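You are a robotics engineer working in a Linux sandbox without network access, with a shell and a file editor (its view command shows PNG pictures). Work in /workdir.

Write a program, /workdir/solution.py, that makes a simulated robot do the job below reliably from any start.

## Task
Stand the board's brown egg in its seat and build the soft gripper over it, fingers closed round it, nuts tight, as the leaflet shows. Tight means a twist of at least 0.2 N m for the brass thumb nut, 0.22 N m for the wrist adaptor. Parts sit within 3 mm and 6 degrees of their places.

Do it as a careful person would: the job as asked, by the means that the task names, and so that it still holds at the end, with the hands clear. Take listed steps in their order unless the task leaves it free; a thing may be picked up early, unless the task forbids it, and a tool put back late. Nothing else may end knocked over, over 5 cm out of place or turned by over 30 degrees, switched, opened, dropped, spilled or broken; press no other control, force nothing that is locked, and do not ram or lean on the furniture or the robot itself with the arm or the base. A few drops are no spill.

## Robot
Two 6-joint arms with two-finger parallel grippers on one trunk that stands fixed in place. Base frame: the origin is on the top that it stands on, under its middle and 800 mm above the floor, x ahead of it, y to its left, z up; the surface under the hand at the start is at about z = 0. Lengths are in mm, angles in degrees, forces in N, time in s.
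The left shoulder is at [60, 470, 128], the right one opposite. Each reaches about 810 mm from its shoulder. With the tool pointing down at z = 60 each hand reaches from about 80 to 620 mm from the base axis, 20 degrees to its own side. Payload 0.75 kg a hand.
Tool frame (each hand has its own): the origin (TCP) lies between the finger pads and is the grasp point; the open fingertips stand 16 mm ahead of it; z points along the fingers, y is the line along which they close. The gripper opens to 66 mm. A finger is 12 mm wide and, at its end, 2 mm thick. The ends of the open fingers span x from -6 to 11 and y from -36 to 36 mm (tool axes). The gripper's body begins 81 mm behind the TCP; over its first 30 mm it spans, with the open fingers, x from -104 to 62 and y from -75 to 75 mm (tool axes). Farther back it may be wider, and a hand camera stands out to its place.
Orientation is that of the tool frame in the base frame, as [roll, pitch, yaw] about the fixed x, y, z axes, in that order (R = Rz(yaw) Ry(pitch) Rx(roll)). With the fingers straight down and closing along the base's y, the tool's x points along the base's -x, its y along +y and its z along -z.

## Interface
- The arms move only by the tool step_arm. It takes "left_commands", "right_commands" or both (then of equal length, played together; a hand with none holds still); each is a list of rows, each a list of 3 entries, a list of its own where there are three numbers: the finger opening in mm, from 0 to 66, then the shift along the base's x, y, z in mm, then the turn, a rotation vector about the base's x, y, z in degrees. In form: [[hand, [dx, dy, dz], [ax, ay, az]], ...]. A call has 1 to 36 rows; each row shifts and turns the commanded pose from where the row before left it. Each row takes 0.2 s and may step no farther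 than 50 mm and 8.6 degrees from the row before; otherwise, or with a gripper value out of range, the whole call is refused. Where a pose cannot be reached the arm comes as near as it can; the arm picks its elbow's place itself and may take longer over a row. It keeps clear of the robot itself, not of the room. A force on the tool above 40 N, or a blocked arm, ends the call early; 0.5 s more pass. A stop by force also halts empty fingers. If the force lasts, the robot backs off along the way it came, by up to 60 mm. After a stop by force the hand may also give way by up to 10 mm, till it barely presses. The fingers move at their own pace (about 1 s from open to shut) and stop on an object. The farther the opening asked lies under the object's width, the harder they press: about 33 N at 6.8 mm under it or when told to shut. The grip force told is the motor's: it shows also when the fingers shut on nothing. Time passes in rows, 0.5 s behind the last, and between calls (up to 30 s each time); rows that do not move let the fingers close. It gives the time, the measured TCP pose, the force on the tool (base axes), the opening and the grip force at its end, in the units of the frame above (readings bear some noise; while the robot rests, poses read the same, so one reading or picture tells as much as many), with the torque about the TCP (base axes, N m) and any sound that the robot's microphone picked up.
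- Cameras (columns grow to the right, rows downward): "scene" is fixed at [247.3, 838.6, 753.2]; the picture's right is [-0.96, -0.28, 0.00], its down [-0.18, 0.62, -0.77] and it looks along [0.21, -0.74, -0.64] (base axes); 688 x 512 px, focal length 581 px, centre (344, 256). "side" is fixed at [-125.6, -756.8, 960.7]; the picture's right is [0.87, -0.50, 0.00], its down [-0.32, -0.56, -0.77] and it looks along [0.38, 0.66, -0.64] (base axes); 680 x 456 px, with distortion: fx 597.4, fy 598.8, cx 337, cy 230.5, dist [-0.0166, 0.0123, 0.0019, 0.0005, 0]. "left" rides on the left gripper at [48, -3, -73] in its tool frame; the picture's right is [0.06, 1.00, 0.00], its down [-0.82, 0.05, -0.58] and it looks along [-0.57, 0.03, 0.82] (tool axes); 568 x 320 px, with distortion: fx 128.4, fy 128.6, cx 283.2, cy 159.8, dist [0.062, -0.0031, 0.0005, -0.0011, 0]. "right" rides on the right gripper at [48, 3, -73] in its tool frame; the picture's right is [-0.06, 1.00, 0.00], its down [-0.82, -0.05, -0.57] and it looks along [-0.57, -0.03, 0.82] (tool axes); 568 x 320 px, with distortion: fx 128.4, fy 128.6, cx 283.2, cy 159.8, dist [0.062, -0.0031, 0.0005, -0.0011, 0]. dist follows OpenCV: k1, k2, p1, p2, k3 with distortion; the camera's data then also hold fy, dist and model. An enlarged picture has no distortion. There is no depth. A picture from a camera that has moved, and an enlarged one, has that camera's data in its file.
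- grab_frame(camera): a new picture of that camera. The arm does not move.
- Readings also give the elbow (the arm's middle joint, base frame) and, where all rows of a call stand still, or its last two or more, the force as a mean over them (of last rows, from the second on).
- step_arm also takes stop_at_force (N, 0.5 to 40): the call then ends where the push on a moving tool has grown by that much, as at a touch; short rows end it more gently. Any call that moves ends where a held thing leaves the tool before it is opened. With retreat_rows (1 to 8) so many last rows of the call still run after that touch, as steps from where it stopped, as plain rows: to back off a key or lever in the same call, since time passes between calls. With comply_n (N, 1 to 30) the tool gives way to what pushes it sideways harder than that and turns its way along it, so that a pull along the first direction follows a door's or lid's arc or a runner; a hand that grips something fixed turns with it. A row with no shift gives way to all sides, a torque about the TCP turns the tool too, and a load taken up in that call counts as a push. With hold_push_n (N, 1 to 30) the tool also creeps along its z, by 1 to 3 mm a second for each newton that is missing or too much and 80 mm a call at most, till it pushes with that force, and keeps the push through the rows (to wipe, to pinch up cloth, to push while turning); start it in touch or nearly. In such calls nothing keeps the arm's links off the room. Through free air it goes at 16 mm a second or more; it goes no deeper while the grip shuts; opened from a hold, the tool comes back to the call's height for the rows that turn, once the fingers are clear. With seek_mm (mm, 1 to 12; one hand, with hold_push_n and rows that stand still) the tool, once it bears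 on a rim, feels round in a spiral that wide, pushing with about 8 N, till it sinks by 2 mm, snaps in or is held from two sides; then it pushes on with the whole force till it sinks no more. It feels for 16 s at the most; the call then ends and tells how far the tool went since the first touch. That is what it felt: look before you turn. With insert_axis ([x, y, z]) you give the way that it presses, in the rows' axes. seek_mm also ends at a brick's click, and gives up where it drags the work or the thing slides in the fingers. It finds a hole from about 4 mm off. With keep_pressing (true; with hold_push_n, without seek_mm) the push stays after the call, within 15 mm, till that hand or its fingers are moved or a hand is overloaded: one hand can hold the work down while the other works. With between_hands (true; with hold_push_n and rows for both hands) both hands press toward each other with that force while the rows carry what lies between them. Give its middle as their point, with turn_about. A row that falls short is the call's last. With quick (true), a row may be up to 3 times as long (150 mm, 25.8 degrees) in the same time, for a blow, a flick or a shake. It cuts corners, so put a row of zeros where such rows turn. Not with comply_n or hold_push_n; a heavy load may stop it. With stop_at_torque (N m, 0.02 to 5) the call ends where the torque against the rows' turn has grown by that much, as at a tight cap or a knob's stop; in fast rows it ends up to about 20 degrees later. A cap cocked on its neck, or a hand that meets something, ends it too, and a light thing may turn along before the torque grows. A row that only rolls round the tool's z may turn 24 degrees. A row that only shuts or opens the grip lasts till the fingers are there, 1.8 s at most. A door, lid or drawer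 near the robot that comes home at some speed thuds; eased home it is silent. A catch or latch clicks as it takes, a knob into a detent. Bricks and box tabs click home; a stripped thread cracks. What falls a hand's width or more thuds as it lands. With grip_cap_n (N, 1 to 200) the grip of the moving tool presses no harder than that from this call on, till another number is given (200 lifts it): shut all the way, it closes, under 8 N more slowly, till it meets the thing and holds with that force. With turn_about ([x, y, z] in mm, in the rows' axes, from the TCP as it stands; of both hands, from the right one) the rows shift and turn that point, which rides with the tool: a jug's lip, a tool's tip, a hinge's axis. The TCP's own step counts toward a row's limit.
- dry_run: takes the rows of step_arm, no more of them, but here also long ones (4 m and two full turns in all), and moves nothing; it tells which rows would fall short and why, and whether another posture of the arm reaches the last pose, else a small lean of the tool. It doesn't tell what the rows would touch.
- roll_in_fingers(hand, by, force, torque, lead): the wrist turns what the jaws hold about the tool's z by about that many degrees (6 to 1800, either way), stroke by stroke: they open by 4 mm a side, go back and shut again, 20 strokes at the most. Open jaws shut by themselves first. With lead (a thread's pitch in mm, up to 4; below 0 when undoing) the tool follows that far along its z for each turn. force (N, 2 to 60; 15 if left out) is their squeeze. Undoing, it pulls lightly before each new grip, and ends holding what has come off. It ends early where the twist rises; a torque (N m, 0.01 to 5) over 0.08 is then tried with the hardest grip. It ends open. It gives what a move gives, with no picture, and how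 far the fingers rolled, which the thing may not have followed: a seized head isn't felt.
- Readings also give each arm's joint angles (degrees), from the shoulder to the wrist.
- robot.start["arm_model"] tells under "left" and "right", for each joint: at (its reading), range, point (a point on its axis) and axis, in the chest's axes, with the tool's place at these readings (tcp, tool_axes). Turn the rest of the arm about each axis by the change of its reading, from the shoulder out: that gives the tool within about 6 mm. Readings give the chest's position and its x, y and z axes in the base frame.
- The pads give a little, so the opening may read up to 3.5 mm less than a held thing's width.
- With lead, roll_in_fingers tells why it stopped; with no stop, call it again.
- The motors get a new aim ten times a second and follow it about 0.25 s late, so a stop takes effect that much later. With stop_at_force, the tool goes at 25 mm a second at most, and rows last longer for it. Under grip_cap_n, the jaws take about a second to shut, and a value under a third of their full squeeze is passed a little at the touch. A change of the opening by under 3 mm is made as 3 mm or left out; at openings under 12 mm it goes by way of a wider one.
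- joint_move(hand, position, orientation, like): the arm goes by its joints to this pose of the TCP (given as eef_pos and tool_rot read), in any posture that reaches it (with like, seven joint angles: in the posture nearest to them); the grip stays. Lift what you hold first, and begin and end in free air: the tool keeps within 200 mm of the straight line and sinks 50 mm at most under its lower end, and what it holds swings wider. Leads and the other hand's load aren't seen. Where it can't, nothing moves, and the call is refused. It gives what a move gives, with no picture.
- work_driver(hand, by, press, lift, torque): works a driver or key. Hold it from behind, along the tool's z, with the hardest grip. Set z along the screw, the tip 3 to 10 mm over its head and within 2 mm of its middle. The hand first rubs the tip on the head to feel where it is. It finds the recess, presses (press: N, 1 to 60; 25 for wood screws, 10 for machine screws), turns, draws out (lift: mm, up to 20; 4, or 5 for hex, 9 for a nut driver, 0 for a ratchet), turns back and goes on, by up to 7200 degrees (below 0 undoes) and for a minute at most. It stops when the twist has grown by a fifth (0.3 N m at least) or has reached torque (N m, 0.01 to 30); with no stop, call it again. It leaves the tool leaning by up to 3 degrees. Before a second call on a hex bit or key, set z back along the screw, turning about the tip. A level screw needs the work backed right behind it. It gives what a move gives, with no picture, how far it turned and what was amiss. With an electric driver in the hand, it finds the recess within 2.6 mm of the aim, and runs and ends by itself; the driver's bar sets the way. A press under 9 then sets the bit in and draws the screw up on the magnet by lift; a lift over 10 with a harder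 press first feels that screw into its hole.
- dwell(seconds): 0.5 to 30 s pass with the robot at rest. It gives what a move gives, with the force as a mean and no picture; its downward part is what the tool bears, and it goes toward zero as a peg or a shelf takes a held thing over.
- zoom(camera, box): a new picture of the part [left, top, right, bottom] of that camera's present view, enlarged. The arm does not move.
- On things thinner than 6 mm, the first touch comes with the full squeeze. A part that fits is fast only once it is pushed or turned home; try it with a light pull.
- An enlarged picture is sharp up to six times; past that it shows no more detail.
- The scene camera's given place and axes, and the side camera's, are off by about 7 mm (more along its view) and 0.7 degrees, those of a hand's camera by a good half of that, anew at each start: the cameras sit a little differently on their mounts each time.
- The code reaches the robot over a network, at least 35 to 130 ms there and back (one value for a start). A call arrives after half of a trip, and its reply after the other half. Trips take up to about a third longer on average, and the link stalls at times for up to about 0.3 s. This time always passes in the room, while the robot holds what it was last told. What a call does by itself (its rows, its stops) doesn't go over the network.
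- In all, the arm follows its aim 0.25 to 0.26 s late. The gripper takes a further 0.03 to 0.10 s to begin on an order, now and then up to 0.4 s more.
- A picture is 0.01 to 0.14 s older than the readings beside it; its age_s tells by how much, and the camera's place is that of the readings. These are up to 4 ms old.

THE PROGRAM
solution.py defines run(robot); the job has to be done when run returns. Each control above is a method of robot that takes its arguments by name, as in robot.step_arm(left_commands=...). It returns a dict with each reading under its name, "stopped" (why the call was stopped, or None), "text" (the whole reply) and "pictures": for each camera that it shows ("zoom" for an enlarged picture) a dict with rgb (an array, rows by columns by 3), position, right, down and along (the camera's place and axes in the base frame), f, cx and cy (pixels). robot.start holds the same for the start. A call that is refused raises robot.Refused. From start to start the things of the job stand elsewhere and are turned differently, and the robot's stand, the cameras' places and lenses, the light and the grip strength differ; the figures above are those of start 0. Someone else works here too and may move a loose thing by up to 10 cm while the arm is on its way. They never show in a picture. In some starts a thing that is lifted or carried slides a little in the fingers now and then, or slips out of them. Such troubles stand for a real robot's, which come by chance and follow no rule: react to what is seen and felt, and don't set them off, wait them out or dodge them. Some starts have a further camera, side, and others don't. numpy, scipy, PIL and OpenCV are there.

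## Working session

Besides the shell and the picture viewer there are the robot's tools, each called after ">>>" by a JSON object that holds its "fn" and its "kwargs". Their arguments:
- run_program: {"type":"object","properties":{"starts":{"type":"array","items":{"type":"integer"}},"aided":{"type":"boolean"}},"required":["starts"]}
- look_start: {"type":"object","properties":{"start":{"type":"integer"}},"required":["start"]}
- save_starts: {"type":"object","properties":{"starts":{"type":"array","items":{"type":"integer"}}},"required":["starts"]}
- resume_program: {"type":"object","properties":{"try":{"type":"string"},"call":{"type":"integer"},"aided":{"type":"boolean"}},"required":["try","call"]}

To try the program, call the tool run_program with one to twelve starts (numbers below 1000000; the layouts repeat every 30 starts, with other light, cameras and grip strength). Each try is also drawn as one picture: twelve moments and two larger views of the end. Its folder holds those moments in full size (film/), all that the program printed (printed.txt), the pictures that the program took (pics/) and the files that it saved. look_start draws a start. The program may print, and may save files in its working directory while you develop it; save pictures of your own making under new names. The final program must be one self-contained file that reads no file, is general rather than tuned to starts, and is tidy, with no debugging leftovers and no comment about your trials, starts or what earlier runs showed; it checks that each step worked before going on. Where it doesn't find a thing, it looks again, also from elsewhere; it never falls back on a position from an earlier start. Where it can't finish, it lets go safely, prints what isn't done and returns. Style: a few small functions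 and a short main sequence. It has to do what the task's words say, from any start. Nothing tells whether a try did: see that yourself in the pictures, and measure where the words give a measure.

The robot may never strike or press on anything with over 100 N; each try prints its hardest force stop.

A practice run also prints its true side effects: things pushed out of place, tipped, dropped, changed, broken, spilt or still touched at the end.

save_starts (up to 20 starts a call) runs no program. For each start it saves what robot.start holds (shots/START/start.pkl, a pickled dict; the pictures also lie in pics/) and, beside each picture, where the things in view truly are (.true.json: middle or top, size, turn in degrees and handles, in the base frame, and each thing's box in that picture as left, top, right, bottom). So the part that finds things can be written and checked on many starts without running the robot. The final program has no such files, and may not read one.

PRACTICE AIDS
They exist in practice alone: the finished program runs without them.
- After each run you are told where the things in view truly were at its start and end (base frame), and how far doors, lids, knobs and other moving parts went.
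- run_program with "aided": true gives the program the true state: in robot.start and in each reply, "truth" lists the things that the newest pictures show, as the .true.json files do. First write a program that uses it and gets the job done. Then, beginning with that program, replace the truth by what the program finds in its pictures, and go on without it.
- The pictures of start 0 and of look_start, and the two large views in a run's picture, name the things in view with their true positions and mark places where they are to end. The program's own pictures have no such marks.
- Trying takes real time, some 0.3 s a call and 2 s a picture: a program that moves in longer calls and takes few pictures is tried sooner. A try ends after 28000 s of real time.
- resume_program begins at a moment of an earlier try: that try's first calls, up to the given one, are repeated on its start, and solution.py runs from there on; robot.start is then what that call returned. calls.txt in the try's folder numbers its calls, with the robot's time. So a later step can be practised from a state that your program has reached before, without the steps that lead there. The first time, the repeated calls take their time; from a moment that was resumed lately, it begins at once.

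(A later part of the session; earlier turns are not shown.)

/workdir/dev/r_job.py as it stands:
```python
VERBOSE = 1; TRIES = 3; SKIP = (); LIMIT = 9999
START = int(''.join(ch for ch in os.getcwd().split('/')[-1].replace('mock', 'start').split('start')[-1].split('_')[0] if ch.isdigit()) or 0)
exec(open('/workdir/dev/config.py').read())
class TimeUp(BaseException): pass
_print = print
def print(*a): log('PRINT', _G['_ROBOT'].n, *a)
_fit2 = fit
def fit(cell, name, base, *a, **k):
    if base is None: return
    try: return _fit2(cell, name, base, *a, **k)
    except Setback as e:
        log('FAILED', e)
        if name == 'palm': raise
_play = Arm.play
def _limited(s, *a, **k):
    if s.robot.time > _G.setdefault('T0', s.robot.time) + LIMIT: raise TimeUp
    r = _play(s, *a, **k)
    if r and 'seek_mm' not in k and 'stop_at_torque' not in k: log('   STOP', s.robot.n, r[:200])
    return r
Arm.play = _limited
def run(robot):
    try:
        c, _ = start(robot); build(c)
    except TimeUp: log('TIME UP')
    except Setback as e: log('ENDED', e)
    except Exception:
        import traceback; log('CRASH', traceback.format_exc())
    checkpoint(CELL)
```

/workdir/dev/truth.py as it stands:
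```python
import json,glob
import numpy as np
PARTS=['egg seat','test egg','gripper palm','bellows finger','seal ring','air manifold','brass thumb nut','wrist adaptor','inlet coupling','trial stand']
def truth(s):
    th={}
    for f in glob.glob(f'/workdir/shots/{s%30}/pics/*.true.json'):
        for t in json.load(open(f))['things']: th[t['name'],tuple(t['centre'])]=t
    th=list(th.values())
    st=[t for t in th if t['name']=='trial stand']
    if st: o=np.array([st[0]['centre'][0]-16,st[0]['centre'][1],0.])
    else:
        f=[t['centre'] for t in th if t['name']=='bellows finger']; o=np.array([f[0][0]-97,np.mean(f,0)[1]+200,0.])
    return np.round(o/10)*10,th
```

```bash
cd /workdir; cat src/c_vision.py; cat dev/r_job.py dev/config.py; cat dev/hooks.py
```

```text
# ------------------------------------------------------------------------------------------------ vision

Marks = namedtuple('Marks', 'points normals weights pixels across gain')
Fit = namedtuple('Fit', 'pose step info score seen')

# Middle and spread of the logarithms of brightness, red over green and green over blue, next to the board's.
TINTS = {'blue': ((-.3, -.85, -.7), (2.5, .55, .55)), 'brass': ((-.4, .1, 1), (2, .4, .6)),
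         'shell': ((.15, .2, .2), (1, .12, .18)), 'black': ((-1.4, -.18, -.18), (1.05, .14, .16)),
         'white': ((.85, -.16, -.11), (.6, .08, .1)), 'metal': ((.4, -.18, -.15), (.9, .1, .13))}


class View:
    """A picture, with the pose that its camera had and the shapes that stood about."""

    def __init__(self, picture):
        self.rgb, self.dist = picture['rgb'], picture.get('dist')
        self.focal = np.array([picture['f'], picture.get('fy', picture['f'])])
        self.centre = np.array([picture['cx'], picture['cy']]) - .5
        self.size = np.array(self.rgb.shape[1::-1])
        self.image = cv2.GaussianBlur(np.sqrt(self.rgb.astype(np.float32) + 4) * 16, (0, 0), .8)
        u, _, vt = np.linalg.svd(np.array([picture[k] for k in ('right', 'down', 'along')]).T)
        self.told = frame(u @ vt, picture['position'])
        self.pose, self.blockers, self.maps = self.told, [], {}

    def project(self, points):
        """The pixels of points in the camera's frame."""
        flat = points[..., :2] / np.maximum(points[..., 2:], 1e-3)
        if self.dist is not None:
            k1, k2, p1, p2, k3 = self.dist
            r2, a, b = np.minimum((flat ** 2).sum(-1, keepdims=True), 9), flat[..., :1], flat[..., 1:]
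            flat = flat * (1 + k1 * r2 + k2 * r2 ** 2 + k3 * r2 ** 3) + np.concatenate(
                [2 * p1 * a * b + p2 * (r2 + 2 * a * a), p1 * (r2 + 2 * b * b) + 2 * p2 * a * b], -1)
        return flat * self.focal + self.centre

    def pixel(self, points):
        return self.project(move(inv(self.pose), points))

    def ray(self, pixel):
        """The direction in which a pixel of an enlarged picture looks."""
        return self.pose[:3, :3] @ unit(np.r_[(pixel - self.centre) / self.focal, 1])

    def inside(self, pixels, margin=2):
        return ((pixels > margin) & (pixels < self.size - 1 - margin)).all(-1)

    def marks(self, shape, T, owner=None, blocked=True):
        """Where the edges of a shape at pose T would show."""
        eye, local = self.pose[:3, 3], inv(self.pose) @ T
        points, normals, lengths = shape.outline(move(inv(T), eye))
        seen = move(local, points)
        keep = np.flatnonzero(self.inside(self.project(seen)) & (seen[:, 2] > 15))
        for other, body, place in self.blockers:
            if blocked and other is not owner:
                probes = move(inv(place) @ T, points[keep] + .4 * normals[keep])
                origin = move(inv(place), eye)
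                keep = keep[~body.hides(probes + .6 * unit(origin - probes), origin)]
        seen, outward = seen[keep], normals[keep] @ local[:3, :3].T
        pixels = self.project(seen)
        tangent = (self.project(seen + .05 * np.cross(outward, unit(seen))) - pixels) / .05
        across = unit(tangent[:, ::-1] * (1, -1))
        gain = ((self.project(seen + .05 * outward) - pixels) / .05 * across).sum(1)
        weights = np.minimum(lengths[keep] * norm(tangent, axis=1), 4) / 4
        return Marks(points[keep], normals[keep], weights, pixels, across * np.sign(gain)[:, None], abs(gain))

    def shows(self, points, owner=None):
        """Which of the points are in the picture, and not hidden."""
        seen = self.inside(self.pixel(points)) & (move(inv(self.pose), points)[:, 2] > 15)
        for other, body, place in self.blockers:
            if other is not owner:
                seen[seen] = ~body.hides(move(inv(place), points[seen]), move(inv(place), self.pose[:3, 3]))
        return seen

    def peaks(self, marks, reach):
        """Offsets and strengths of the four best picture edges across each mark."""
        steps = np.arange(-reach - 1, reach + 1.01, .5)
        grid = marks.pixels[:, None] + steps[:, None] * marks.across[:, None]
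        sideways = marks.across[:, None, ::-1] * (-1.5, 1.5)
        profile = sum(cv2.remap(self.image, (grid + k * sideways).astype(np.float32), None, cv2.INTER_LINEAR,
                                borderMode=cv2.BORDER_REPLICATE) for k in (-1, 0, 1)) / 3
        slope = norm(profile[:, 2:] - profile[:, :-2], axis=2)
        a, b, c = slope[:, :-2], slope[:, 1:-1], slope[:, 2:]
        peak = (b > a) & (b >= c)
        offsets = steps[2:-2] + peak * .25 * (a - c) / np.minimum(a - 2 * b + c, -1e-6)
        strengths = peak * (b * b / (b * b + 49)) ** 1.5
        best = np.argsort(-strengths / (1 + (steps[2:-2] / reach) ** 2), axis=1)[:, :4]
        return np.take_along_axis(offsets, best, 1), np.take_along_axis(strengths, best, 1)

    def edge_maps(self, shrink):
        """The strength of the edges in eight directions, in a shrunken copy of the picture."""
        if shrink not in self.maps:
            image = cv2.resize(self.image, None, fx=1 / shrink, fy=1 / shrink, interpolation=cv2.INTER_AREA)
            gx, gy = (cv2.Sobel(image, -1, *d, scale=1 / 8) for d in ((1, 0), (0, 1)))
            xx, yy, xy = (gx * gx).sum(2), (gy * gy).sum(2), (gx * gy).sum(2)
            maps = []
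            for a in np.arange(8, dtype=np.float32) * np.pi / 8:
                power = xx * np.cos(a) ** 2 + yy * np.sin(a) ** 2 + xy * np.sin(2 * a)
                edge = cv2.GaussianBlur((power / (xx + yy + 1e-6)) ** 3 * power / (power + 25), (0, 0), .8)
                maps.append(edge - .7 * cv2.blur(edge, (11, 11)))
            self.maps[shrink] = np.array(maps)
        return self.maps[shrink]

    def support(self, pixels, across, shrink):
        """The edge strength at these pixels, across these directions."""
        maps = self.edge_maps(shrink)
        u, v = np.moveaxis(((pixels + .5) / shrink).astype(int), -1, 0)
        way = np.round(np.arctan2(across[..., 1], across[..., 0]) / np.pi * 8).astype(int) % 8
        return maps[way, v.clip(0, maps.shape[1] - 1), u.clip(0, maps.shape[2] - 1)] * self.inside(pixels)

    def tint(self, name):
        """How well each pixel has this tint."""
        if name not in self.maps:
            logs = np.log((cv2.blur(self.rgb, (3, 3)) + 6.) / (self.camera.board_colour() + 6), dtype=np.float32)
            features = np.dstack([logs.mean(2), logs[..., :2] - logs[..., 1:]])
            middle, width = np.float32(TINTS[name])
            self.maps[name] = np.exp(-np.square(np.square((features - middle) / width)).sum(2))
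        return self.maps[name]

    def paint(self, shape, T):
        """A picture that numbers the tints which a shape at pose T would show."""
        labels = np.full(self.rgb.shape[:2], 255, np.uint8)
        for k in np.argsort(-norm(move(T, shape.balls[:, :3]) - self.pose[:3, 3], axis=1)):
            corners = move(inv(self.pose) @ T, shape.corners[k])
            if shape.tints[k] and corners[:, 2].min() > 5:
                outline = cv2.convexHull(self.project(corners).round().astype(np.int32))
                cv2.fillConvexPoly(labels, outline, list(TINTS).index(shape.tints[k]))
        return labels

    def likeness(self, shape, T):
        """The share of a shape's picture that has the tints it should have."""
        labels = self.paint(shape, T)
        shares = [self.tint(name)[labels == k] for k, name in enumerate(TINTS) if name in shape.tints]
        return sum(share.sum() for share in shares) / (sum(map(len, shares)) + 1)

    def patches(self, name, centres, radius):
        """How much more of a tint there is on balls of this radius than round them, known things aside."""
        alike = [k for k, other in enumerate(TINTS) if other == name or {name, other} == {'white', 'metal'}]
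        known = np.any([np.isin(self.paint(shape, T), alike) for _, shape, T in self.blockers], 0)
        table = cv2.integral(self.tint(name) * (1 - cv2.dilate(known.astype(np.uint8), np.ones((5, 5)))))
        seen, sums = move(inv(self.pose), centres), []
        for size in (.7, 1.1, 1.9):
            half = size * radius * self.focal / np.maximum(seen[:, 2:], 30)
            (u0, v0), (u1, v1) = [(self.project(seen) + 1 + k * half).astype(int).clip(0, self.size).T for k in (-1, 1)]
            sums.append((table[v1, u1] - table[v0, u1] - table[v1, u0] + table[v0, u0], (u1 - u0) * (v1 - v0)))
        inner, outer = sums[0], np.subtract(sums[2], sums[1])
        return inner[0] / np.maximum(inner[1], 1) - .4 * outer[0] / np.maximum(outer[1], 1)

    def slide(self, marks, reach):
        """The shift of up to reach pixels that lays the marks on the picture's edges, and how well."""
        shrink = int(np.clip(np.ceil(reach / 12), 1, 4))
        steps = np.arange(-(reach // shrink), reach // shrink + 1) * shrink
        shifts = np.stack(np.meshgrid(steps, steps), -1).reshape(-1, 2)
        few = slice(None, None, len(marks.weights) // 200 + 1)
        weights = marks.weights[few]
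        scores = self.support(marks.pixels[few] + shifts[:, None], marks.across[few], shrink) @ weights
        scores *= (1 - .15 * (shifts ** 2).sum(1) / reach ** 2) / weights.sum()
        return shifts[scores.argmax()], scores.max()


def attraction(offsets, strengths, expected, sigma):
    """How far the nearby edges draw each mark, and how sure it is that there is one."""
    weights = strengths * np.exp(-.5 * ((offsets - expected[:, None]) / sigma) ** 2)
    total = weights.sum(1)
    return (weights * offsets).sum(1) / np.maximum(total, 1e-9) - expected, total / (total + .12)


def sensitivity(marks):
    """Pixels that each mark moves across its edge for a twist of the shape."""
    return np.c_[marks.normals, np.radians(np.cross(marks.points, marks.normals))] * marks.gain[:, None]


def refine(shape, start, doubt, views, owner=None, widths=(4, 2, 1), guess=None, slack=0.01):
    """Fits a shape to the edges in the views. Its pose is start, with the covariance doubt.

    Each view may also be off by a shift of about slack (mm), and may show the shape a little too fat or too big.
    """
    size = 6 + 4 * len(views)
    x, prior = np.zeros(size), np.zeros((size, size))
    x[:6], prior[:6, :6] = 0 if guess is None else guess, np.linalg.inv(doubt + 1e-8 * np.eye(6))
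    prior[6:, 6:] = np.linalg.inv(spread(*[(slack, slack, .12, .25 / shape.radius)] * len(views)))
    for width in widths:
        rows = []
        for i, view in enumerate(views):
            marks = view.marks(shape, start @ untwist(x[:6]), owner)
            if len(marks.weights) > 5:
                slope, own = np.zeros((len(marks.weights), size)), slice(6 + 4 * i, 10 + 4 * i)
                outward = ((marks.pixels - marks.pixels.mean(0)) * marks.across).sum(1)
                slope[:, :6] = sensitivity(marks)
                slope[:, own] = np.c_[marks.across * marks.gain[:, None], marks.gain + 2, outward]
                marks = marks._replace(pixels=marks.pixels + marks.across * (slope[:, own] @ x[own])[:, None])
                rows.append((slope, marks.weights, *view.peaks(marks, int(2.5 * width + 1))))
        if not rows:
            return Fit(start, np.zeros(6), np.zeros((6, 6)), 0, 0)
        slope, weights, offsets, strengths = map(np.concatenate, zip(*rows))
        step = np.zeros(size)
        for k in range(8):
            sigma = width * (1 - .05 * k)
            pull, sure = attraction(offsets, strengths, slope @ step, sigma)
            weighted = slope.T * weights * sure / max(sigma, 1) ** 2
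            info = weighted @ slope + prior
            step += np.linalg.solve(info, weighted @ pull - prior @ (x + step)) * (1.5 if 0 < k < 6 else 1)
        x += step
    sure = attraction(offsets, strengths, slope @ step, 1)[1]
    info = info[:6, :6] - info[:6, 6:] @ np.linalg.solve(info[6:, 6:], info[6:, :6]) - prior[:6, :6]
    return Fit(start @ untwist(x[:6]), x[:6], info, weights @ sure / weights.sum(), weights.sum())


def track(shape, start, doubt, view, owner=None):
    """Fits a shape in one view, searching as widely as the doubt about its pose calls for."""
    marks = view.marks(shape, start, owner)
    if len(marks.weights) < 6:
        return Fit(start, np.zeros(6), np.zeros((6, 6)), 0, 0)
    slope = sensitivity(marks)
    blur = np.sqrt(np.average(((slope @ doubt) * slope).sum(1), weights=marks.weights))
    widths = [w for w in (4, 2.5) if w < 1.5 * blur] + [1.6, 1]
    draws = np.random.default_rng(0).multivariate_normal(np.zeros(6), doubt, 12 * (blur > 4), 'ignore')
    guesses = []
    for guess in np.r_[np.zeros((1, 6)), draws, -draws][:25 * (blur > 2)]:
        marks = view.marks(shape, start @ untwist(guess), owner)
        if len(marks.weights) > 5:
            slope = sensitivity(marks)
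            shift, score = view.slide(marks, int(min(3.5 * blur, 60)))
            gain = doubt @ (slope.T * marks.weights)
            guesses.append((score, guess + np.linalg.solve(gain @ slope + np.eye(6), gain @ marks.across @ shift)))
    guesses = [None] + [guess for _, guess in sorted(guesses, key=lambda g: -g[0])[:3]]
    fits = [refine(shape, start, doubt, [view], owner, widths, guess) for guess in guesses]
    return max(fits, key=lambda fit: fit.score - .003 * surprise(fit, doubt))


def identify(shape, poses, centre, views, owner=None):
    """Tries a shape in all these poses about a point. Gives the weight of the evidence, and the best fit."""
    guesses = []
    for T in pose(at=centre) @ poses:
        info, pull, total = .02 * np.eye(3), np.zeros(3), 0
        for view in views:
            marks, axes = view.marks(shape, T, owner, blocked=False), view.pose[:3, :2]
            if len(marks.weights) > 5:
                scale = view.focal[0] / norm(view.pose[:3, 3] - centre)
                shift, score = view.slide(marks, int(min(5 + shape.radius / 6, 19) * scale) + 1)
                info, pull = info + axes @ axes.T, pull + axes @ shift / scale
                total += score * marks.weights.sum() ** .5
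        guesses.append((total, pose(at=np.linalg.solve(info, pull)) @ T))
    found = []
    for _, T in sorted(guesses, key=lambda guess: -guess[0])[:6]:
        widths = [w for w in (8, 6, 4) if w < (1.2 + shape.radius / 12) * scale_of(views, centre)] + [2.5, 1.5, 1]
        fit = refine(shape, T, loose(shape.middle, 4, 15), views, owner, widths, slack=1.5)
        likeness = np.mean([view.likeness(shape, fit.pose) for view in views])
        found.append(((fit.score + .5 * likeness - .7) * fit.seen ** .5, fit, likeness))
    return max(found, key=lambda item: item[0])


def scale_of(views, point):
    """The pixels to a millimetre at a point."""
    return np.mean([view.focal[0] / norm(view.pose[:3, 3] - point) for view in views])


def surprise(fit, doubt):
    return fit.step @ np.linalg.solve(doubt + 1e-6 * np.eye(6), fit.step)


VERBOSE = 1; TRIES = 3; SKIP = (); LIMIT = 9999
< truncated lines 260-272 >
...m.play
def _limited(s, *a, **k):
    if s.robot.time > _G.setdefault('T0', s.robot.time) + LIMIT: raise TimeUp
    r = _play(s, *a, **k)
    if r and 'seek_mm' not in k and 'stop_at_torque' not in k: log('   STOP', s.robot.n, r[:200])
    return r
Arm.play = _limited
def run(robot):
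    try:
        c, _ = start(robot); build(c)
    except TimeUp: log('TIME UP')
    except Setback as e: log('ENDED', e)
    except Exception:
        import traceback; log('CRASH', traceback.format_exc())
    checkpoint(CELL)
LIMIT = 1400
if START in (61, 63, 76, 85): SKIP = ('finger', 'ring', 'manifold', 'adaptor', 'coupling')
elif START in (62, 69, 73, 79): SKIP = ('nut',)
else: SKIP = ('nut', 'seat', 'egg')
KINDS['egg'].squeeze = {61: 14, 63: 18, 76: 24, 85: 33, 62: 18, 69: 24, 73: 14, 79: 200}.get(START, 14)
KINDS['ring'].squeeze = {62: 5, 65: 5, 69: 8, 70: 8, 73: 12, 79: 12, 80: 20, 88: 20}.get(START, 12)
# ---- development aids
import pickle, os, time as _time
def overlay(view, items, scale=1, colour=(0,255,0)):
    im = cv2.resize(view.rgb, None, fx=scale, fy=scale, interpolation=cv2.INTER_CUBIC)
    for k,(shape, T, owner) in enumerate(items):
        uv = np.round((view.marks(shape, T, owner).pixels + .5) * scale - .5).astype(int)
        im[uv[:,1].clip(0,im.shape[0]-1), uv[:,0].clip(0,im.shape[1]-1)] = colour[k] if isinstance(colour,list) else colour
    return im
class Fake:
    def __init__(s, start): s.start = start
import sys, io
_G = globals()
class _P(pickle.Pickler):
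    def persistent_id(s, o):
        if isinstance(o, Shape):
            for k, v in _G.items():
                if v is o and k.isupper(): return k
        if type(o).__name__ == 'Kind':
            return 'KIND:' + o.name
        if o is _G.get('_ROBOT', _P): return 'ROBOT'
class _U(pickle.Unpickler):
    def persistent_load(s, k):
        if k.startswith('KIND:'): return KINDS[k[5:]]
        return _G.get('_ROBOT') if k == 'ROBOT' else _G[k]
    def find_class(s, m, n):
        if m == 'SOL': return _G[n]
        return super().find_class(m, n)
def _vget(s):
    d = dict(s.__dict__); d['image'] = None; d['maps'] = {}; d['rgb'] = cv2.imencode('.png', s.rgb)[1]; return d
def _vset(s, d):
    s.__dict__.update(d); s.rgb = cv2.imdecode(s.rgb, 1); s.image = cv2.GaussianBlur(np.sqrt(s.rgb.astype(np.float32) + 4) * 16, (0, 0), .8)
View.__getstate__, View.__setstate__ = _vget, _vset
import types
_M = sys.modules['SOL'] = types.ModuleType('SOL')
for _k, _v in list(_G.items()):
    if isinstance(_v, type) and _v.__module__ in (View.__module__, 'SOL') and not _k.startswith('_'):
        setattr(_M, _k, _v)
for _v in list(vars(_M).values()):
    if isinstance(_v, type): _v.__module__ = 'SOL'
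def save(obj, name):
    with open(name, 'wb') as f: _P(f).dump(obj)
def load(name):
    with open(name, 'rb') as f: return _U(f).load()
np.set_printoptions(suppress=True, linewidth=190, precision=1)
_LOG = []
def log(*a):
    if not _LOG: _LOG.append(open('log.txt', 'a'))
    _LOG[0].write(' '.join(map(str, a)) + '\n'); _LOG[0].flush()
WALL = {}; _T0 = _time.time()
class Spy:
    """Counts calls and keeps the last reply."""
    def __init__(s, robot, n=0): s.r, s.n, s.start, s.Refused, s.last, s.time = robot, n, robot.start, robot.Refused, None, 0
    def __getattr__(s, k):
        def call(**kw):
            t = _time.time(); r = getattr(s.r, k)(**kw); w = WALL.setdefault(k, [0, 0, 0]); w[0] += 1; w[1] += _time.time() - t; w[2] += r.get('time', s.time) - (s.time or r.get('time', 0)); s.n += 1; s.last = r; s.time = r.get('time', s.time)
            return r
        return call
_send = Arm.send
def _spied_send(s, path, *a, **k):
    q0 = s.q.copy(); r = _send(s, path, *a, **k); goal = np.reshape(path, (-1, 6))[-1]
    if r or abs(goal - s.q).max() > 4.5 or _G.get('VERBOSE', 0) > 2:
        log('   send', s.robot.n, s.name, len(np.reshape(path, (-1, 6))), 'rows from', q0, 'to', goal, 'miss', s.q - goal, 'F', s.force, r, s.robot.last['text'][:400].replace('\n', ' | ') if abs(goal - s.q).max() > 5 else '')
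    return r
Arm.send = _spied_send
def shot(view, things, tag=''):
    im = overlay(view, [(t.shape, t.world(), t) for t in things], colour=[(255,0,255)] * (len(things) - 1) + [(0,255,0)])
    n = _G['_ROBOT'].n
    os.makedirs('o', exist_ok=True); cv2.imwrite('o/%04d_%s.jpg' % (n, tag), im[..., ::-1])
_observe = Cell.observe
_FITS = []
def _spied_observe(s, thing, view, least=.5, pushes=(0,)):
    d = np.sqrt(np.diag(s.belief.doubt(thing, view.camera)).clip(0)); del _FITS[:]
    r = _observe(s, thing, view, least, pushes)
    if _G.get('_ROBOT') is not None:
        name = thing.kind.name if hasattr(thing, 'kind') else 'stand' if thing is s.stand else 'board' if thing is s.board else 'station' if thing is s.station else 'jaws'
        minor = name in ('station', 'jaws'); loosepart = hasattr(thing, 'kind') and not thing.placed
        if (_FITS or loosepart) and (_G.get('VERBOSE', 0) > minor or not r and not minor):
            log('   see', s.robot.n, view.camera.name, name, r, ' / '.join('score %.2f seen %d sur %.0f' % (f.score, f.seen, surprise(f, D)) for f, D in _FITS), 'step', _FITS and _FITS[-1][0].step, 'doubt', d)
        if _FITS and not minor and (name not in ('stand', 'board') and loosepart or r is False or len(_FITS) > 1 and r) or _G.get('VERBOSE', 0) > 1 and name == 'station':
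            shot(view, [t for t in s.things() if t is not thing and name != 'station' and _G.get('VERBOSE')] + [thing], name + ('' if r else '_NO' if r is False else '_hid'))
    return r
Cell.observe = _spied_observe
_track = track
def track(shape, start, doubt, *a, **k):
    _FITS.append((_track(shape, start, doubt, *a, **k), doubt)); return _FITS[-1][0]
_endwise = endwise
def endwise(part, views):
    r = _endwise(part, views)
    if np.isfinite(r) and _G.get('_ROBOT') is not None: log('    endwise', part.kind.name, len(views), '%.1f' % r)
    return r
_identify = identify
def identify(shape, poses, centre, views, *a):
    r = _identify(shape, poses, centre, views, *a)
    if _G.get('_CONFIRMING'):
        log('    identify', [k.name for k in KINDS.values() if k.shape is shape], len(poses), 'evidence %.1f score %.2f like %.2f' % (r[0], r[1].score, r[2]), 'at', move(inv(CELL.board.world()) @ r[1].pose, shape.middle), 'tilt %.0f' % angle(r[1].pose[:3, 2], Z))
        _CONFIRMING[:] = [views, _CONFIRMING[1] + [(r, shape)]]
    return r
_confirm = confirm
def confirm(cell, part):
    _G['_CONFIRMING'] = [[], []]
    try: return _confirm(cell, part)
    finally:
        views, found = _G.pop('_CONFIRMING')
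        if found:
            (_, f, _), shape = max(found, key=lambda x: x[0][0]); os.makedirs('o', exist_ok=True)
            for i, v in enumerate(views):
                cv2.imwrite('o/%04d_confirm%d_%s.jpg' % (cell.robot.n, i, part.kind.name), overlay(v, [(shape, part.world() if part.sure else f.pose, part)])[..., ::-1])
            save((cell, (part, views)), 'cf_%d.pkl' % cell.robot.n)
def _wrap(name, show=None):
    f = _G[name]
    def g(*a, **k):
        r = _G['_ROBOT']; n, t = r.n, _time.process_time()
        part = [x.kind.name for x in a if isinstance(x, Part)]
        try: out = f(*a, **k)
        except Setback as e:
            log(name, *part, 'calls %d-%d' % (n, r.n), 'SETBACK', e)
            if isinstance(a[0], Cell) and not os.path.exists('ck_%d.pkl' % r.n): save((a[0], None), 'ck_%d.pkl' % r.n)
            raise
        log(name, *part, 'calls %d-%d t %.0f cpu %.1f' % (n, r.n, r.time, _time.process_time() - t), show(out, *a) if show else '')
        return out
    _G[name] = g
def _where(c, p): return '%s tilt %.0f' % (move(inv(c.board.world()), p.centre()), angle(p.world()[:3, 2], Z))
def spy_on():
    _wrap('confirm', lambda o, c, p: _where(c, p))
    _wrap('easiest', lambda o, c, p, w: '%s %s %s theta %.0f tilt %.0f rest %s' % (o[3].kind.name, _where(c, o[3]), o[0].name, angle(o[1][:3, 2], -Z), angle((o[3].world() @ o[1])[:3, 2], -Z), None if o[2] is w else twist(o[2].way[-1])))
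    for n in ('put_down', 'insert', 'slide', 'nestle', 'screw', 'inspect', 'unload', 'recover', 'draw_out'): _wrap(n)
    _wrap('pick', lambda o, c, p, a, g: 'back %d width %.1f off %s' % (o, a.width, twist(p.local @ g)))
    _wrap('bring'); _wrap('release')
    _wrap('look_round', lambda o, c, *a: '; '.join(p.kind.name + ' ' + _where(c, p) for p in c.parts[3:] if not p.placed))
def checkpoint(c, extra=None):
    save((c, extra), 'ck_%d.pkl' % c.robot.n); log('CHECKPOINT', c.robot.n, 't %.0f wall %.0f cpu %.0f' % (c.robot.time, _time.time() - _T0, _time.process_time()), {k: [round(x) for x in v] for k, v in WALL.items()})
def start(robot):
    """A fresh cell, or the one named in dev/resume.txt."""
    path = open('/workdir/dev/resume.txt').read().split()
    robot = _G['_ROBOT'] = Spy(robot); spy_on()
    if 'pictures' in robot.start and robot.start.get('time', 1) == 0:
        c = _G['CELL'] = Cell(robot); begin(c); checkpoint(c); return c, None
    robot.n = int(path[1]); c, extra = load('/workdir/runs/%s/ck_%s.pkl' % tuple(path))
    c.begun = True; _G['CELL'] = c
    for p in c.parts:
        if not isinstance(p.shape, Squashed): p.shape = p.kind.shape
    return c, extra
def state(arm, goal=None, tag=''):
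    e = twist(inv(goal) @ arm.world() @ arm.load.local) if goal is not None else twist(arm.world())
    log('   ', tag, arm.robot.n, 'err', e, 'F', arm.force, 'T', arm.torque.round(2).tolist(), 'w %.1f' % arm.width, arm.robot.last.get('stopped'))
def first(c, name): return [p for p in c.parts if p.kind.name == name and not p.placed]

_snap = Cell.snap
def _spied_snap(s, camera, centre=None, radius=None):
    v = _snap(s, camera, centre, radius)
    if _G.get('RECORD') is not None:
        RECORD.append(dict(n=s.robot.n, camera=camera.name, view=v, q=[a.q.copy() for a in s.arms], width=[a.width for a in s.arms], whole=centre is None))
    return v
Cell.snap = _spied_snap

_press = Arm.push
def _spied_press(s, axis, force, *a, **k):
    before, t = s.world(), s.robot.time
    r = _press(s, axis, force, *a, **k); seek = k; L = s.robot.last
    log('    press', s.robot.n, force, seek, 'went', (s.world() - before)[:3, 3], 'err', twist(inv(_G['GOAL']) @ s.load.world()) if s.load and 'GOAL' in _G else '', 'F', s.force, 'mean', L.get(s.name + '_mean force'), 'w %.1f t %.1f' % (s.width, s.robot.time - t), (r or '')[17:110])
    return r
Arm.push = _spied_press
_align = align
def align(cell, arm, site, *a, **k):
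    n = cell.robot.n; _align(cell, arm, site, *a, **k); _G['GOAL'] = site.world()[-1]
    log('    align %d-%d' % (n, cell.robot.n), arm.error(arm.load.local, site.world()[-2]), 'doubt', np.sqrt(np.diag(cell.belief.doubt(arm.load, site.base)).clip(0)))
_watch, _fit = watch, fit
def watch(cell, arm, site, camera=None):
    r = _watch(cell, arm, site, camera)
    if arm.load.kind.name == 'finger': log('    watch', cell.robot.n, camera and camera.name, r, arm.error(arm.load.local, site.world()[-1]), 'F', arm.force, 'stand', twist(cell.stand.local))
    return r
_holds, _inspect = Site.holds, inspect
def _spied_holds(s, part):
    r = _holds(s, part)
    if norm(s.gap(part)) < 25 and _G.get('_ROBOT') is not None: log('    holds', _G['_ROBOT'].n, r, 'short %.1f' % s.shortfall(part), 'misfit %.1f mm %.1f deg' % s.misfit(part))
    return r
Site.holds = _spied_holds
def inspect(cell, part, site):
    try: return _inspect(cell, part, site)
    finally: log('    misfit %.1f mm %.1f deg' % site.misfit(part), twist(inv(site.matching(part).world()[-1]) @ part.world()), 'doubt', np.sqrt(np.diag(cell.belief.doubt(part, part.parent)).clip(0)), 'stand', twist(cell.stand.local)[[0, 1, 5]], 'board', twist(cell.board.local)[[0, 1, 5]])
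def fit(cell, name, base, way, *a, **k):
    count = _G.setdefault('COUNT', {}); count[name] = count.get(name, 0) + 1
    done = [p for p in cell.parts if p.placed and p.kind.name == name]
    if name in _G.get('SKIP', ()): return
    if len(done) >= count[name]:
        return min(done, key=lambda p: norm((inv(base.world()) @ p.world())[:2, 3] - way[-1][:2, 3]))
    log('FIT', name, count[name]); r = _fit(cell, name, base, way, *a, **k); checkpoint(cell); return r
def report(c, part, base, goal):
    e = twist(inv(base.world() @ goal) @ part.world())
    log('  REPORT', part.kind.name, e[:3], 'tilt %.1f' % angle((base.world() @ goal)[:3, 2], part.world()[:3, 2]), 'turn', e[3:], 'doubt', np.sqrt(np.diag(c.belief.doubt(part, base)).clip(0)))
def view_from(c, folder, k):
    import json, glob
    f = glob.glob('/workdir/runs/%s/pics/%03d_*.png' % (folder, k))[0]
    p = json.load(open(f[:-3] + 'json')); p['rgb'] = cv2.imread(f)[..., ::-1].copy(); v = View(p)
    best = None
    for arm in c.arms:
        q = joint_angles(arm.shoulder, arm.side, v.told @ inv(arm.camera.mounts[0]))
        if arm.name in p.get('camera', p.get('of', 'left')): arm.q = q; return c.stamp(v, arm.camera)

_enter = enter
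def enter(arm, site, *a, **k):
    start, axis = site.world()[-2], site.axis()
    c0 = arm.correct; trail = []
    def spy(*a, **k):
        r = c0(*a, **k); e = twist(inv(start) @ arm.load.world()); trail.append('%.1f,%.1f,%.1f|%.0f' % (*e[:3], arm.bearing(axis))); return r
    arm.correct = spy
    try: r = _enter(arm, site, *a, **k)
    finally: del arm.correct
    log('    enter', r, '  '.join(trail)); return r

_wind, _tighten, _best = wind, tighten, best_stroke
_TRAIL = []
def _tq(arm, S):
    e = (inv(S) @ arm.world() @ pose(at=PINCH))[:3, 3]
    return '[%.1f,%.1f,%.1f F%.0f,%.0f,%.0f T%.2f/%.2f w%.1f]' % (*e, *arm.force, -arm.torque @ arm.reading[:3, 2], arm.torque[2], arm.width)
def wind(arm, held, axis, *a, **k):
    c = _G['CELL']; S = c.board.world() @ _G['HOME'] if 'HOME' in _G else axis
    t0 = _tq(arm, axis); r = _wind(arm, held, axis, *a, **k); e = inv(axis) @ arm.world() @ held
    log('    wind', arm.robot.n, 't %.0f' % arm.robot.time, t0, '->', _tq(arm, axis), 'tilt %.1f' % angle(e[:3, 2], Z), 'stand', twist(c.stand.local)[[0, 1, 5]], 'h %.1f' % (inv(c.stand.world()) @ axis)[2, 3], (r or '')[17:70]); return r
def tighten(arm, axis, *a, **k):
    s0 = arm.send; trail = []
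    def spy(*a, **k):
        r = s0(*a, **k); trail.append(_tq(arm, axis)); return r
    arm.send = spy
    try: r = _tighten(arm, axis, *a, **k)
    finally: del arm.send
    log('    tighten', arm.robot.n, r, ' '.join(trail)); return r
def best_stroke(cell, arm, part):
    r = _best(cell, arm, part); log('    stroke', arm.name, 'worth %.1f lean %.0f angle %.0f' % (r[0], angle(r[1][0, :3, 2], -Z) if len(r[1]) else 0, STEP * (len(r[1]) - 1))); return r
def last_view(c, folder, arm):
    """The enlarged picture that was taken nearest to where the arm stands."""
    import json, glob
    at = (arm.reading @ arm.camera.mounts[0])[:3, 3]
    f = min(glob.glob('/workdir/runs/%s/pics/*zoom.json' % folder), key=lambda f: norm(json.load(open(f))['position'] - at))
    p = json.load(open(f)); p['rgb'] = cv2.imread(f[:-4] + 'png')[..., ::-1].copy()
    return c.stamp(View(p), arm.camera)
```

```bash
cd /workdir; for s in 61 62 65 69 80; do grep CHECKPOINT runs/043_start$s/log.txt | tail -1; done; grep -h "^easiest" runs/043_start62/log.txt | cut -c1-90 | head -24; cat dev/mock.py; cat dev/planall.py; cat dev/t50.py
```

```text
CHECKPOINT 1105 t 1400 wall 2814 cpu 177 {'step_arm': [849, 1987, 1385], 'grab_frame': [82, 74, 0], 'zoom': [174, 149, 0]}
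CHECKPOINT 1289 t 1406 wall 3142 cpu 282 {'step_arm': [878, 1839, 1392], 'grab_frame': [120, 138, 0], 'zoom': [291, 377, 0]}
CHECKPOINT 1173 t 1222 wall 3032 cpu 258 {'step_arm': [815, 1893, 1207], 'grab_frame': [99, 104, 0], 'zoom': [259, 307, 0]}
CHECKPOINT 971 t 994 wall 2635 cpu 240 {'step_arm': [647, 1500, 977], 'grab_frame': [104, 114, 0], 'zoom': [220, 288, 0]}
CHECKPOINT 1338 t 1401 wall 3265 cpu 253 {'step_arm': [971, 2108, 1385], 'grab_frame': [94, 81, 0], 'zoom': [273, 359, 0]}
easiest calls 46-46 t 114 cpu 0.5 seat [-17.4 264.4  16.6] tilt 1 left theta 65 tilt 66 re
easiest calls 134-134 t 212 cpu 0.2 egg [-78.8 259.   28.5] tilt 3 right theta 75 tilt 73 
easiest calls 207-207 t 286 cpu 0.1 palm [130.8 249.5   6.2] tilt 0 left theta 45 tilt 45 
easiest calls 266-266 t 345 cpu 0.9 finger [ 100. -256.  130.] tilt 0 right theta 0 tilt 0
easiest calls 266-266 t 345 cpu 0.3 finger [ 100. -256.  130.] tilt 0 right theta 0 tilt 0
easiest calls 327-327 t 397 cpu 0.7 finger [ 100. -200.  130.] tilt 0 right theta 10 tilt 
easiest calls 327-327 t 397 cpu 0.2 finger [ 100. -200.  130.] tilt 0 right theta 10 tilt 
easiest calls 451-451 t 501 cpu 0.4 finger [-39.    3.2 166.6] tilt 1 right theta 10 tilt 
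easiest calls 483-483 t 538 cpu 0.6 finger [ 100. -144.  130.] tilt 0 right theta 30 tilt 
easiest calls 483-483 t 538 cpu 0.3 finger [ 100. -144.  130.] tilt 0 right theta 30 tilt 
easiest calls 605-605 t 642 cpu 0.2 finger [  98.9 -257.   128.3] tilt 0 right theta 10 ti
easiest calls 806-806 t 800 cpu 1.9 ring [ -11.4 -134.4    4.7] tilt 178 right theta 170 t
easiest calls 812-812 t 810 cpu 0.8 ring [ -12.5 -133.4    5.2] tilt 179 right theta 170 t
easiest calls 819-819 t 820 cpu 1.0 ring [  36.5 -280.6    5.2] tilt 5 right theta 10 tilt
easiest calls 825-825 t 828 cpu 0.3 ring [  36.2 -279.9    6.4] tilt 1 right theta 20 tilt
easiest calls 942-942 t 951 cpu 0.6 ring [ -12.3 -134.     5.1] tilt 179 right theta 160 t
easiest calls 958-958 SETBACK no hand gets at the ring
easiest calls 962-962 SETBACK no hand gets at the ring
easiest calls 966-966 SETBACK no hand gets at the ring
easiest calls 970-970 SETBACK no hand gets at the ring
easiest calls 974-974 SETBACK no hand gets at the ring
easiest calls 984-984 t 1024 cpu 0.1 manifold [ -92.  -155.4    6.1] tilt 1 right theta 20
easiest calls 1043-1043 t 1080 cpu 0.2 adaptor [ -45.3 -289.2   15.3] tilt 0 right theta 2
easiest calls 1243-1243 t 1347 cpu 0.2 coupling [ -9.7 109.8   8.4] tilt 91 left theta 50 
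"""python3 mock.py START : runs /workdir/solution.py's logic against a perfect robot, with vision stubbed."""
import sys, os, pickle, json
st = int(sys.argv[1]); os.makedirs('/tmp/mock%d' % st, exist_ok=True); os.chdir('/tmp/mock%d' % st)
if os.path.exists('log.txt'): os.remove('log.txt')
sys.path.insert(0, '/workdir/dev')
exec(open('/workdir/solution.py').read())
from truth import truth
class Mock:
    class Refused(Exception): pass
    def __init__(s):
        s.start = pickle.load(open('/workdir/shots/%d/start.pkl' % (st % 30), 'rb')); s.r = {k: v for k, v in s.start.items() if k != 'pictures'}; s.turned = 0; s.cmd = {}
    def sag(s, arm, q):
        _, fore, tool = links(arm.shoulder, arm.side, q + .01 * np.eye(7, 6, -1)); h = .05 * fore[..., 2, 3] + .145 * move(tool, -96 * Z)[..., 2]
        return (h[1:] - h[0]) / .01 / STIFFNESS
    def step_arm(s, **k):
        name = 'left' if 'left_commands' in k else 'right'; rows = k[name + '_commands']; arm = [a for a in CELL.arms if a.name == name][0]
        assert 1 <= len(rows) <= 36; json.dumps(k)
        lim = 3 if k.get('quick') else 1
        T = s.cmd.setdefault(name, links(arm.shoulder, arm.side, arm.q + s.sag(arm, arm.q))[2]); r = s.r = dict(s.r, stopped=None, text='')
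        for o, d, a in rows:
            assert 0 <= o <= 66 and norm(d) <= 50 * lim and norm(a) <= 8.6 * lim, (o, d, a)
            T[:3, 3] += d; T[:3, :3] = pose(a)[:3, :3] @ T[:3, :3]
            if 'stop_at_torque' in k: s.turned += norm(a)
        r['time'] += .2 * len(rows) + .6; r[name + '_wrist_torque'] = [0, 0, .4 * (s.turned > 2200)]; r[name + '_wrist_force'] = [0, 0, 0]
        if 'stop_at_torque' in k and s.turned > 2200: r['stopped'] = 'torque'
        if 'hold_push_n' in k and arm.load is not None:
            ax = np.array(k['insert_axis']); T[:3, 3] += ax * ((GOAL - arm.load.world())[:3, 3] @ ax - 6 * (arm.load.kind.name in ('nut', 'adaptor'))); s.turned = 0
        q = joint_angles(arm.shoulder, arm.side, T); P = links(arm.shoulder, arm.side, q - s.sag(arm, q))[2]
        if o < 1:
            near = arm.load or min(CELL.parts, key=lambda p: norm(p.centre() - move(arm.world(), PINCH))); o = near.kind.girth(inv(near.world()) @ arm.world()) - 1
        r[name + '_grip_width'] = o; r[name + '_eef_pos'] = P[:3, 3]; r[name + '_tool_rot'] = Rotation.from_matrix(P[:3, :3]).as_euler('xyz', degrees=True)
        return r
    def zoom(s, **k): s.r = dict(s.r, time=s.r['time'] + .3); return s.r
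def snap(s, camera, centre=None, radius=None):
    if centre is not None: camera.box(centre, radius)
    s.robot.zoom(); import copy
    return s.stamp(copy.copy(camera.first), camera)
Cell.snap = snap; Cell.observe = lambda *a, **k: True; endwise = lambda *a: 99; Cell.sample_board = lambda *a: None
FRICTION = FRICTION * 1e-3
NAMES = {'egg seat': 'seat', 'test egg': 'egg', 'gripper palm': 'palm', 'seal ring': 'ring', 'air manifold': 'manifold', 'brass thumb nut': 'nut', 'wrist adaptor': 'adaptor', 'inlet coupling': 'coupling'}
o, things = truth(st)
def find_station(s):
    s.board.local = pose(at=o + 23 * Z)
    for t in (s.board, s.stand, s.station): s.belief.reset(t, spread(1, 1, 1, .1, .1, .1))
Cell.find_station = find_station
def true_pose(kind, t):
    return about(Z, t['yaw'])[:3, :3], t
def true_pose(kind, t):
    tilt = t.get('tilt', 0)
    R = about(Z, t['yaw']) @ about(Y, tilt)
    pts = kind.shape.points
    return pose(at=np.array(t['centre'], float)) @ R @ pose(at=-(pts.min(0) + pts.max(0)) / 2)
def search(cell, views, spots):
    if len(cell.parts) > 3: return
    for t in things:
        if t['name'] in NAMES:
            kind = KINDS[NAMES[t['name']]]; Part(cell, kind, true_pose(kind, t))
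def confirm(cell, part):
    views = []
    for _ in range(2): views.append(cell.examine(part.centre(), part.kind.shape.radius + 18, views, [part]))
    part.sure = True
SKIP = sys.argv[2].split(',') if len(sys.argv) > 2 else (); LIMIT = 9999; TRIES = 2
def save(*a): pass
run(Mock())
"""python3 planall.py starts : planning only, with true places."""
import sys, pickle, time
from sol import *
from truth import truth
np.set_printoptions(suppress=True, linewidth=190, precision=0)
class Fake:
    def __init__(s, start): s.start = start
NAMES = {'egg seat': 'seat', 'test egg': 'egg', 'gripper palm': 'palm', 'seal ring': 'ring', 'air manifold': 'manifold', 'brass thumb nut': 'nut', 'wrist adaptor': 'adaptor', 'inlet coupling': 'coupling'}
def true_pose(kind, t):
    pts = kind.shape.points
    return pose(at=np.array(t['centre'], float)) @ about(Z, t['yaw']) @ about(Y, t.get('tilt', 0)) @ pose(at=-(pts.min(0) + pts.max(0)) / 2)
def setup(st):
    o, things = truth(st)
    c = Cell(Fake(pickle.load(open('/workdir/shots/%d/start.pkl' % st, 'rb'))))
    c.board.local = pose(at=o + 23 * Z)
    for t in (c.board, c.stand, c.station): c.belief.reset(t, spread(1, 1, 1, .1, .1, .1))
    for slot in RACK_SLOTS: Part(c, KINDS['finger'], c.board.world() @ pose(at=(*slot, 122)))
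    for t in things:
        if t['name'] in NAMES: kind = KINDS[NAMES[t['name']]]; Part(c, kind, true_pose(kind, t))
    return c
def where(c, p): return '%s tilt %.0f' % (move(inv(c.board.world()), p.centre()), angle(p.world()[:3, 2], Z))
if __name__ == '__main__':
  import sol
  for st in map(int, sys.argv[1:]):
    c = setup(st); out = []
    def fit(cell, name, base, way, *a, **k):
        site = Site(base, way); parts = [p for p in c.parts if p.kind.name == name and not p.placed]
        if not parts: out.append('no ' + name); return base
        best = min([(plan(c, p, site, False)[0], p) for p in parts], key=lambda o: o[0])
        if best[0] >= 16:
            best = min([(plan(c, p, site, True)[0], p) for p in parts], key=lambda o: o[0]); out.append('%s %.0f%s' % (name, best[0], where(c, best[1]) if best[0] > 30 else ''))
        p = best[1]; p.parent, p.local, p.placed = base, way[-1], True
        return p
    sol.fit = fit; sol.build(c)
    print(st, '; '.join(out), flush=True)
from planall import *
import sol
cases=[(0,'ring',(158,-256)),(1,'ring',(142,-144)),(3,'ring',(111,-77)),(4,'ring',(154,-86)),(6,'ring',(142,-213)),(6,'ring',(159,-22)),(7,'ring',(132,-104)),(8,'ring',(154,-188)),(12,'ring',(135,-94)),(14,'ring',(127,-64)),(15,'nut',(155,-74)),(15,'ring',(154,-129)),(16,'ring',(153,-145)),(17,'adaptor',(141,-48)),(21,'ring',(124,-50)),(22,'ring',(138,-216)),(24,'ring',(136,-241))]
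sol.LOW[2]=25
D=directions(700); D=D[D[:,2]<-.05]
R=combine(swing(Z,D),about(Z,np.arange(0,360,10)))
for st,name,xy in cases:
    c=setup(st); p=min([p for p in c.parts if p.kind.name==name],key=lambda p:norm(p.local[:2,3]-xy))
    out=[]
    for built in (0,1):
        if built:
            for f in c.parts[:3]: f.local=about(Z,[180,60,-60][c.parts.index(f)])@pose(at=(40,0,160))
            [q for q in c.parts if q.kind.name=='palm'][0].local=along(Z,152)
        tools=pose(at=p.centre()+1*Z)@R@pose(at=2*Z-PINCH); tilt=np.degrees(np.arcsin(abs(tools[:,2,1])))
        for arm in c.arms:
            q=arm.joints(tools); ok=leeway(q)>0
            if not ok.any(): continue
            room=np.full(len(q),-99.); room[ok]=c.clearance(arm,p.kind.ajar,[p])(q[ok])
            # clearance from tall things only
            hi=np.full(len(q),-99.)
            cen,rad=arm.spheres(q[ok],p.kind.ajar); keep=np.r_[hand_spheres(round(p.kind.ajar))[:,2]<-20,[True]*6]
            hi[ok]=Obstacles([(t.shape,t.world()) for t in c.things() if t is not p]).clearance(cen[:,keep],rad[keep])
            s=[]
            for lim in (4,15,30,90):
                v=np.where((tilt<lim)&((room>.3)|(lim==90)),hi,-99); k=v.argmax()
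                s.append('%3.0f'%v[k] + ('(l%2.0f q3 %2.0f)'%(angle(tools[k,:3,2],-Z),q[k,2]) if v[k]>0 and lim<16 else ''))
            if hi.max()>0: out.append('%s%d '%(arm.name[0],built)+' '.join(s))
    print(st,name,xy,twist(c.board.local)[:2],' | '.join(out),flush=True)
```

```bash
cd /workdir; for s in 61 63 62 65 70; do echo == $s; grep -B1 -A6 "tighten [0-9]* True" runs/043_start$s/log.txt | grep -E "tighten|wind|misfit" | cut -c1-330; done; ls runs/043_start61; cat dev/sum.sh
```

```text
== 61
    wind 640 t 840 [1.4,-1.5,5.9 F3,2,0 T-0.08/-0.05 w24.8] -> [0.3,-1.0,5.8 F5,6,6 T-0.12/-0.15 w24.4] tilt 0.2 stand [ 22.7 -23.6 -21. ] h 159.9  (right hand): the torque grew by the amount asked; t
    tighten 642 True [0.2,-1.1,6.0 F-6,-8,-2 T0.24/0.31 w24.4] [0.0,-1.1,6.1 F-5,-10,-2 T0.30/0.39 w24.4]
    wind 990 t 1279 [0.0,1.0,6.6 F10,-13,4 T-0.04/0.00 w24.8] -> [-0.4,1.2,6.4 F6,-5,2 T-0.19/-0.25 w24.8] tilt 0.7 stand [ 59.6  -7.6 -53.3] h 159.7 (left hand): the torque grew by the amount asked; the
    tighten 993 True [-0.4,1.3,6.4 F-1,-1,2 T0.23/0.28 w24.8] [-0.4,1.3,6.3 F5,-6,5 T0.23/0.27 w24.8] [-0.3,1.3,6.3 F2,-4,2 T0.35/0.35 w24.8]
== 63
    wind 692 t 838 [0.8,3.4,7.3 F4,-6,7 T0.08/0.17 w24.6] -> [3.5,5.1,8.3 F7,-6,7 T-0.22/-0.27 w24.4] tilt 1.3 stand [2.6 4.9 5.4] h 160.8 (left hand): the torque grew by the amount asked; the
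    tighten 693 True [3.5,5.4,8.4 F-9,8,-4 T0.36/0.41 w24.4]
== 62
    wind 1223 t 1322 [-1.3,-0.3,15.2 F8,10,8 T0.08/0.14 w41.5] -> [-2.0,1.1,15.3 F5,10,8 T-0.34/-0.34 w41.5] tilt 0.5 stand [-3.9  3.4  2.1] h 196.6 (right hand): the torque grew by the amount asked; th
    tighten 1227 True [-2.3,0.5,16.2 F-6,-11,-4 T0.17/0.21 w41.5] [-2.3,-0.1,18.4 F-6,-12,-10 T0.13/0.16 w41.5] [-1.7,1.0,15.2 F-7,-14,-7 T0.25/0.28 w41.5] [-1.7,1.0,15.2 F-8,-12,-6 T0.39/0.42 w41.5]
== 65
    wind 1142 t 1193 [-0.5,-0.2,13.3 F10,10,6 T0.05/0.13 w40.9] -> [-1.7,-1.5,13.2 F-5,-6,-0 T-0.26/-0.31 w40.9] tilt 0.1 stand [ 1.6 -2.2 -1.1] h 198.1 (right hand): the torque grew by the amount asked; th
    tighten 1143 True [-1.3,-1.3,13.1 F2,1,1 T0.37/0.46 w40.9]
== 70
    wind 791 t 1278 [-0.2,-1.0,14.4 F1,-1,0 T-0.09/-0.09 w41.4] -> [0.3,-0.7,14.6 F0,2,-1 T-0.42/-0.42 w41.4] tilt 0.2 stand [-42.9  -3.7  -8.1] h 195.3 (left hand): the torque grew by the amount asked; the
    tighten 794 True [1.0,-1.4,14.7 F3,-5,5 T0.25/0.25 w41.3] [0.6,-0.5,14.5 F-3,5,0 T0.33/0.33 w41.3] [0.6,-0.6,14.5 F-4,5,-0 T0.39/0.39 w41.2]
calls.txt
cf_1008.pkl
cf_133.pkl
cf_197.pkl
cf_279.pkl
cf_44.pkl
cf_564.pkl
cf_657.pkl
cf_800.pkl
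cf_936.pkl
cf_94.pkl
ck_1002.pkl
ck_1105.pkl
ck_191.pkl
ck_273.pkl
ck_38.pkl
ck_548.pkl
ck_650.pkl
ck_784.pkl
ck_88.pkl
ck_920.pkl
film
film.png
log.txt
o
pics
printed.txt
solution.py
for d in /workdir/runs/$1*; do echo "== $(basename $d)"; grep -E "^(FIT|PRINT|FAILED|ENDED|TIME|CRASH|   STOP)" $d/log.txt | sed 's/Once more: //; s/^FIT //; s/^PRINT/!/' | cut -c1-110 | tr '\n' ';'; echo; grep CHECKPOINT $d/log.txt | tail -1; done
```

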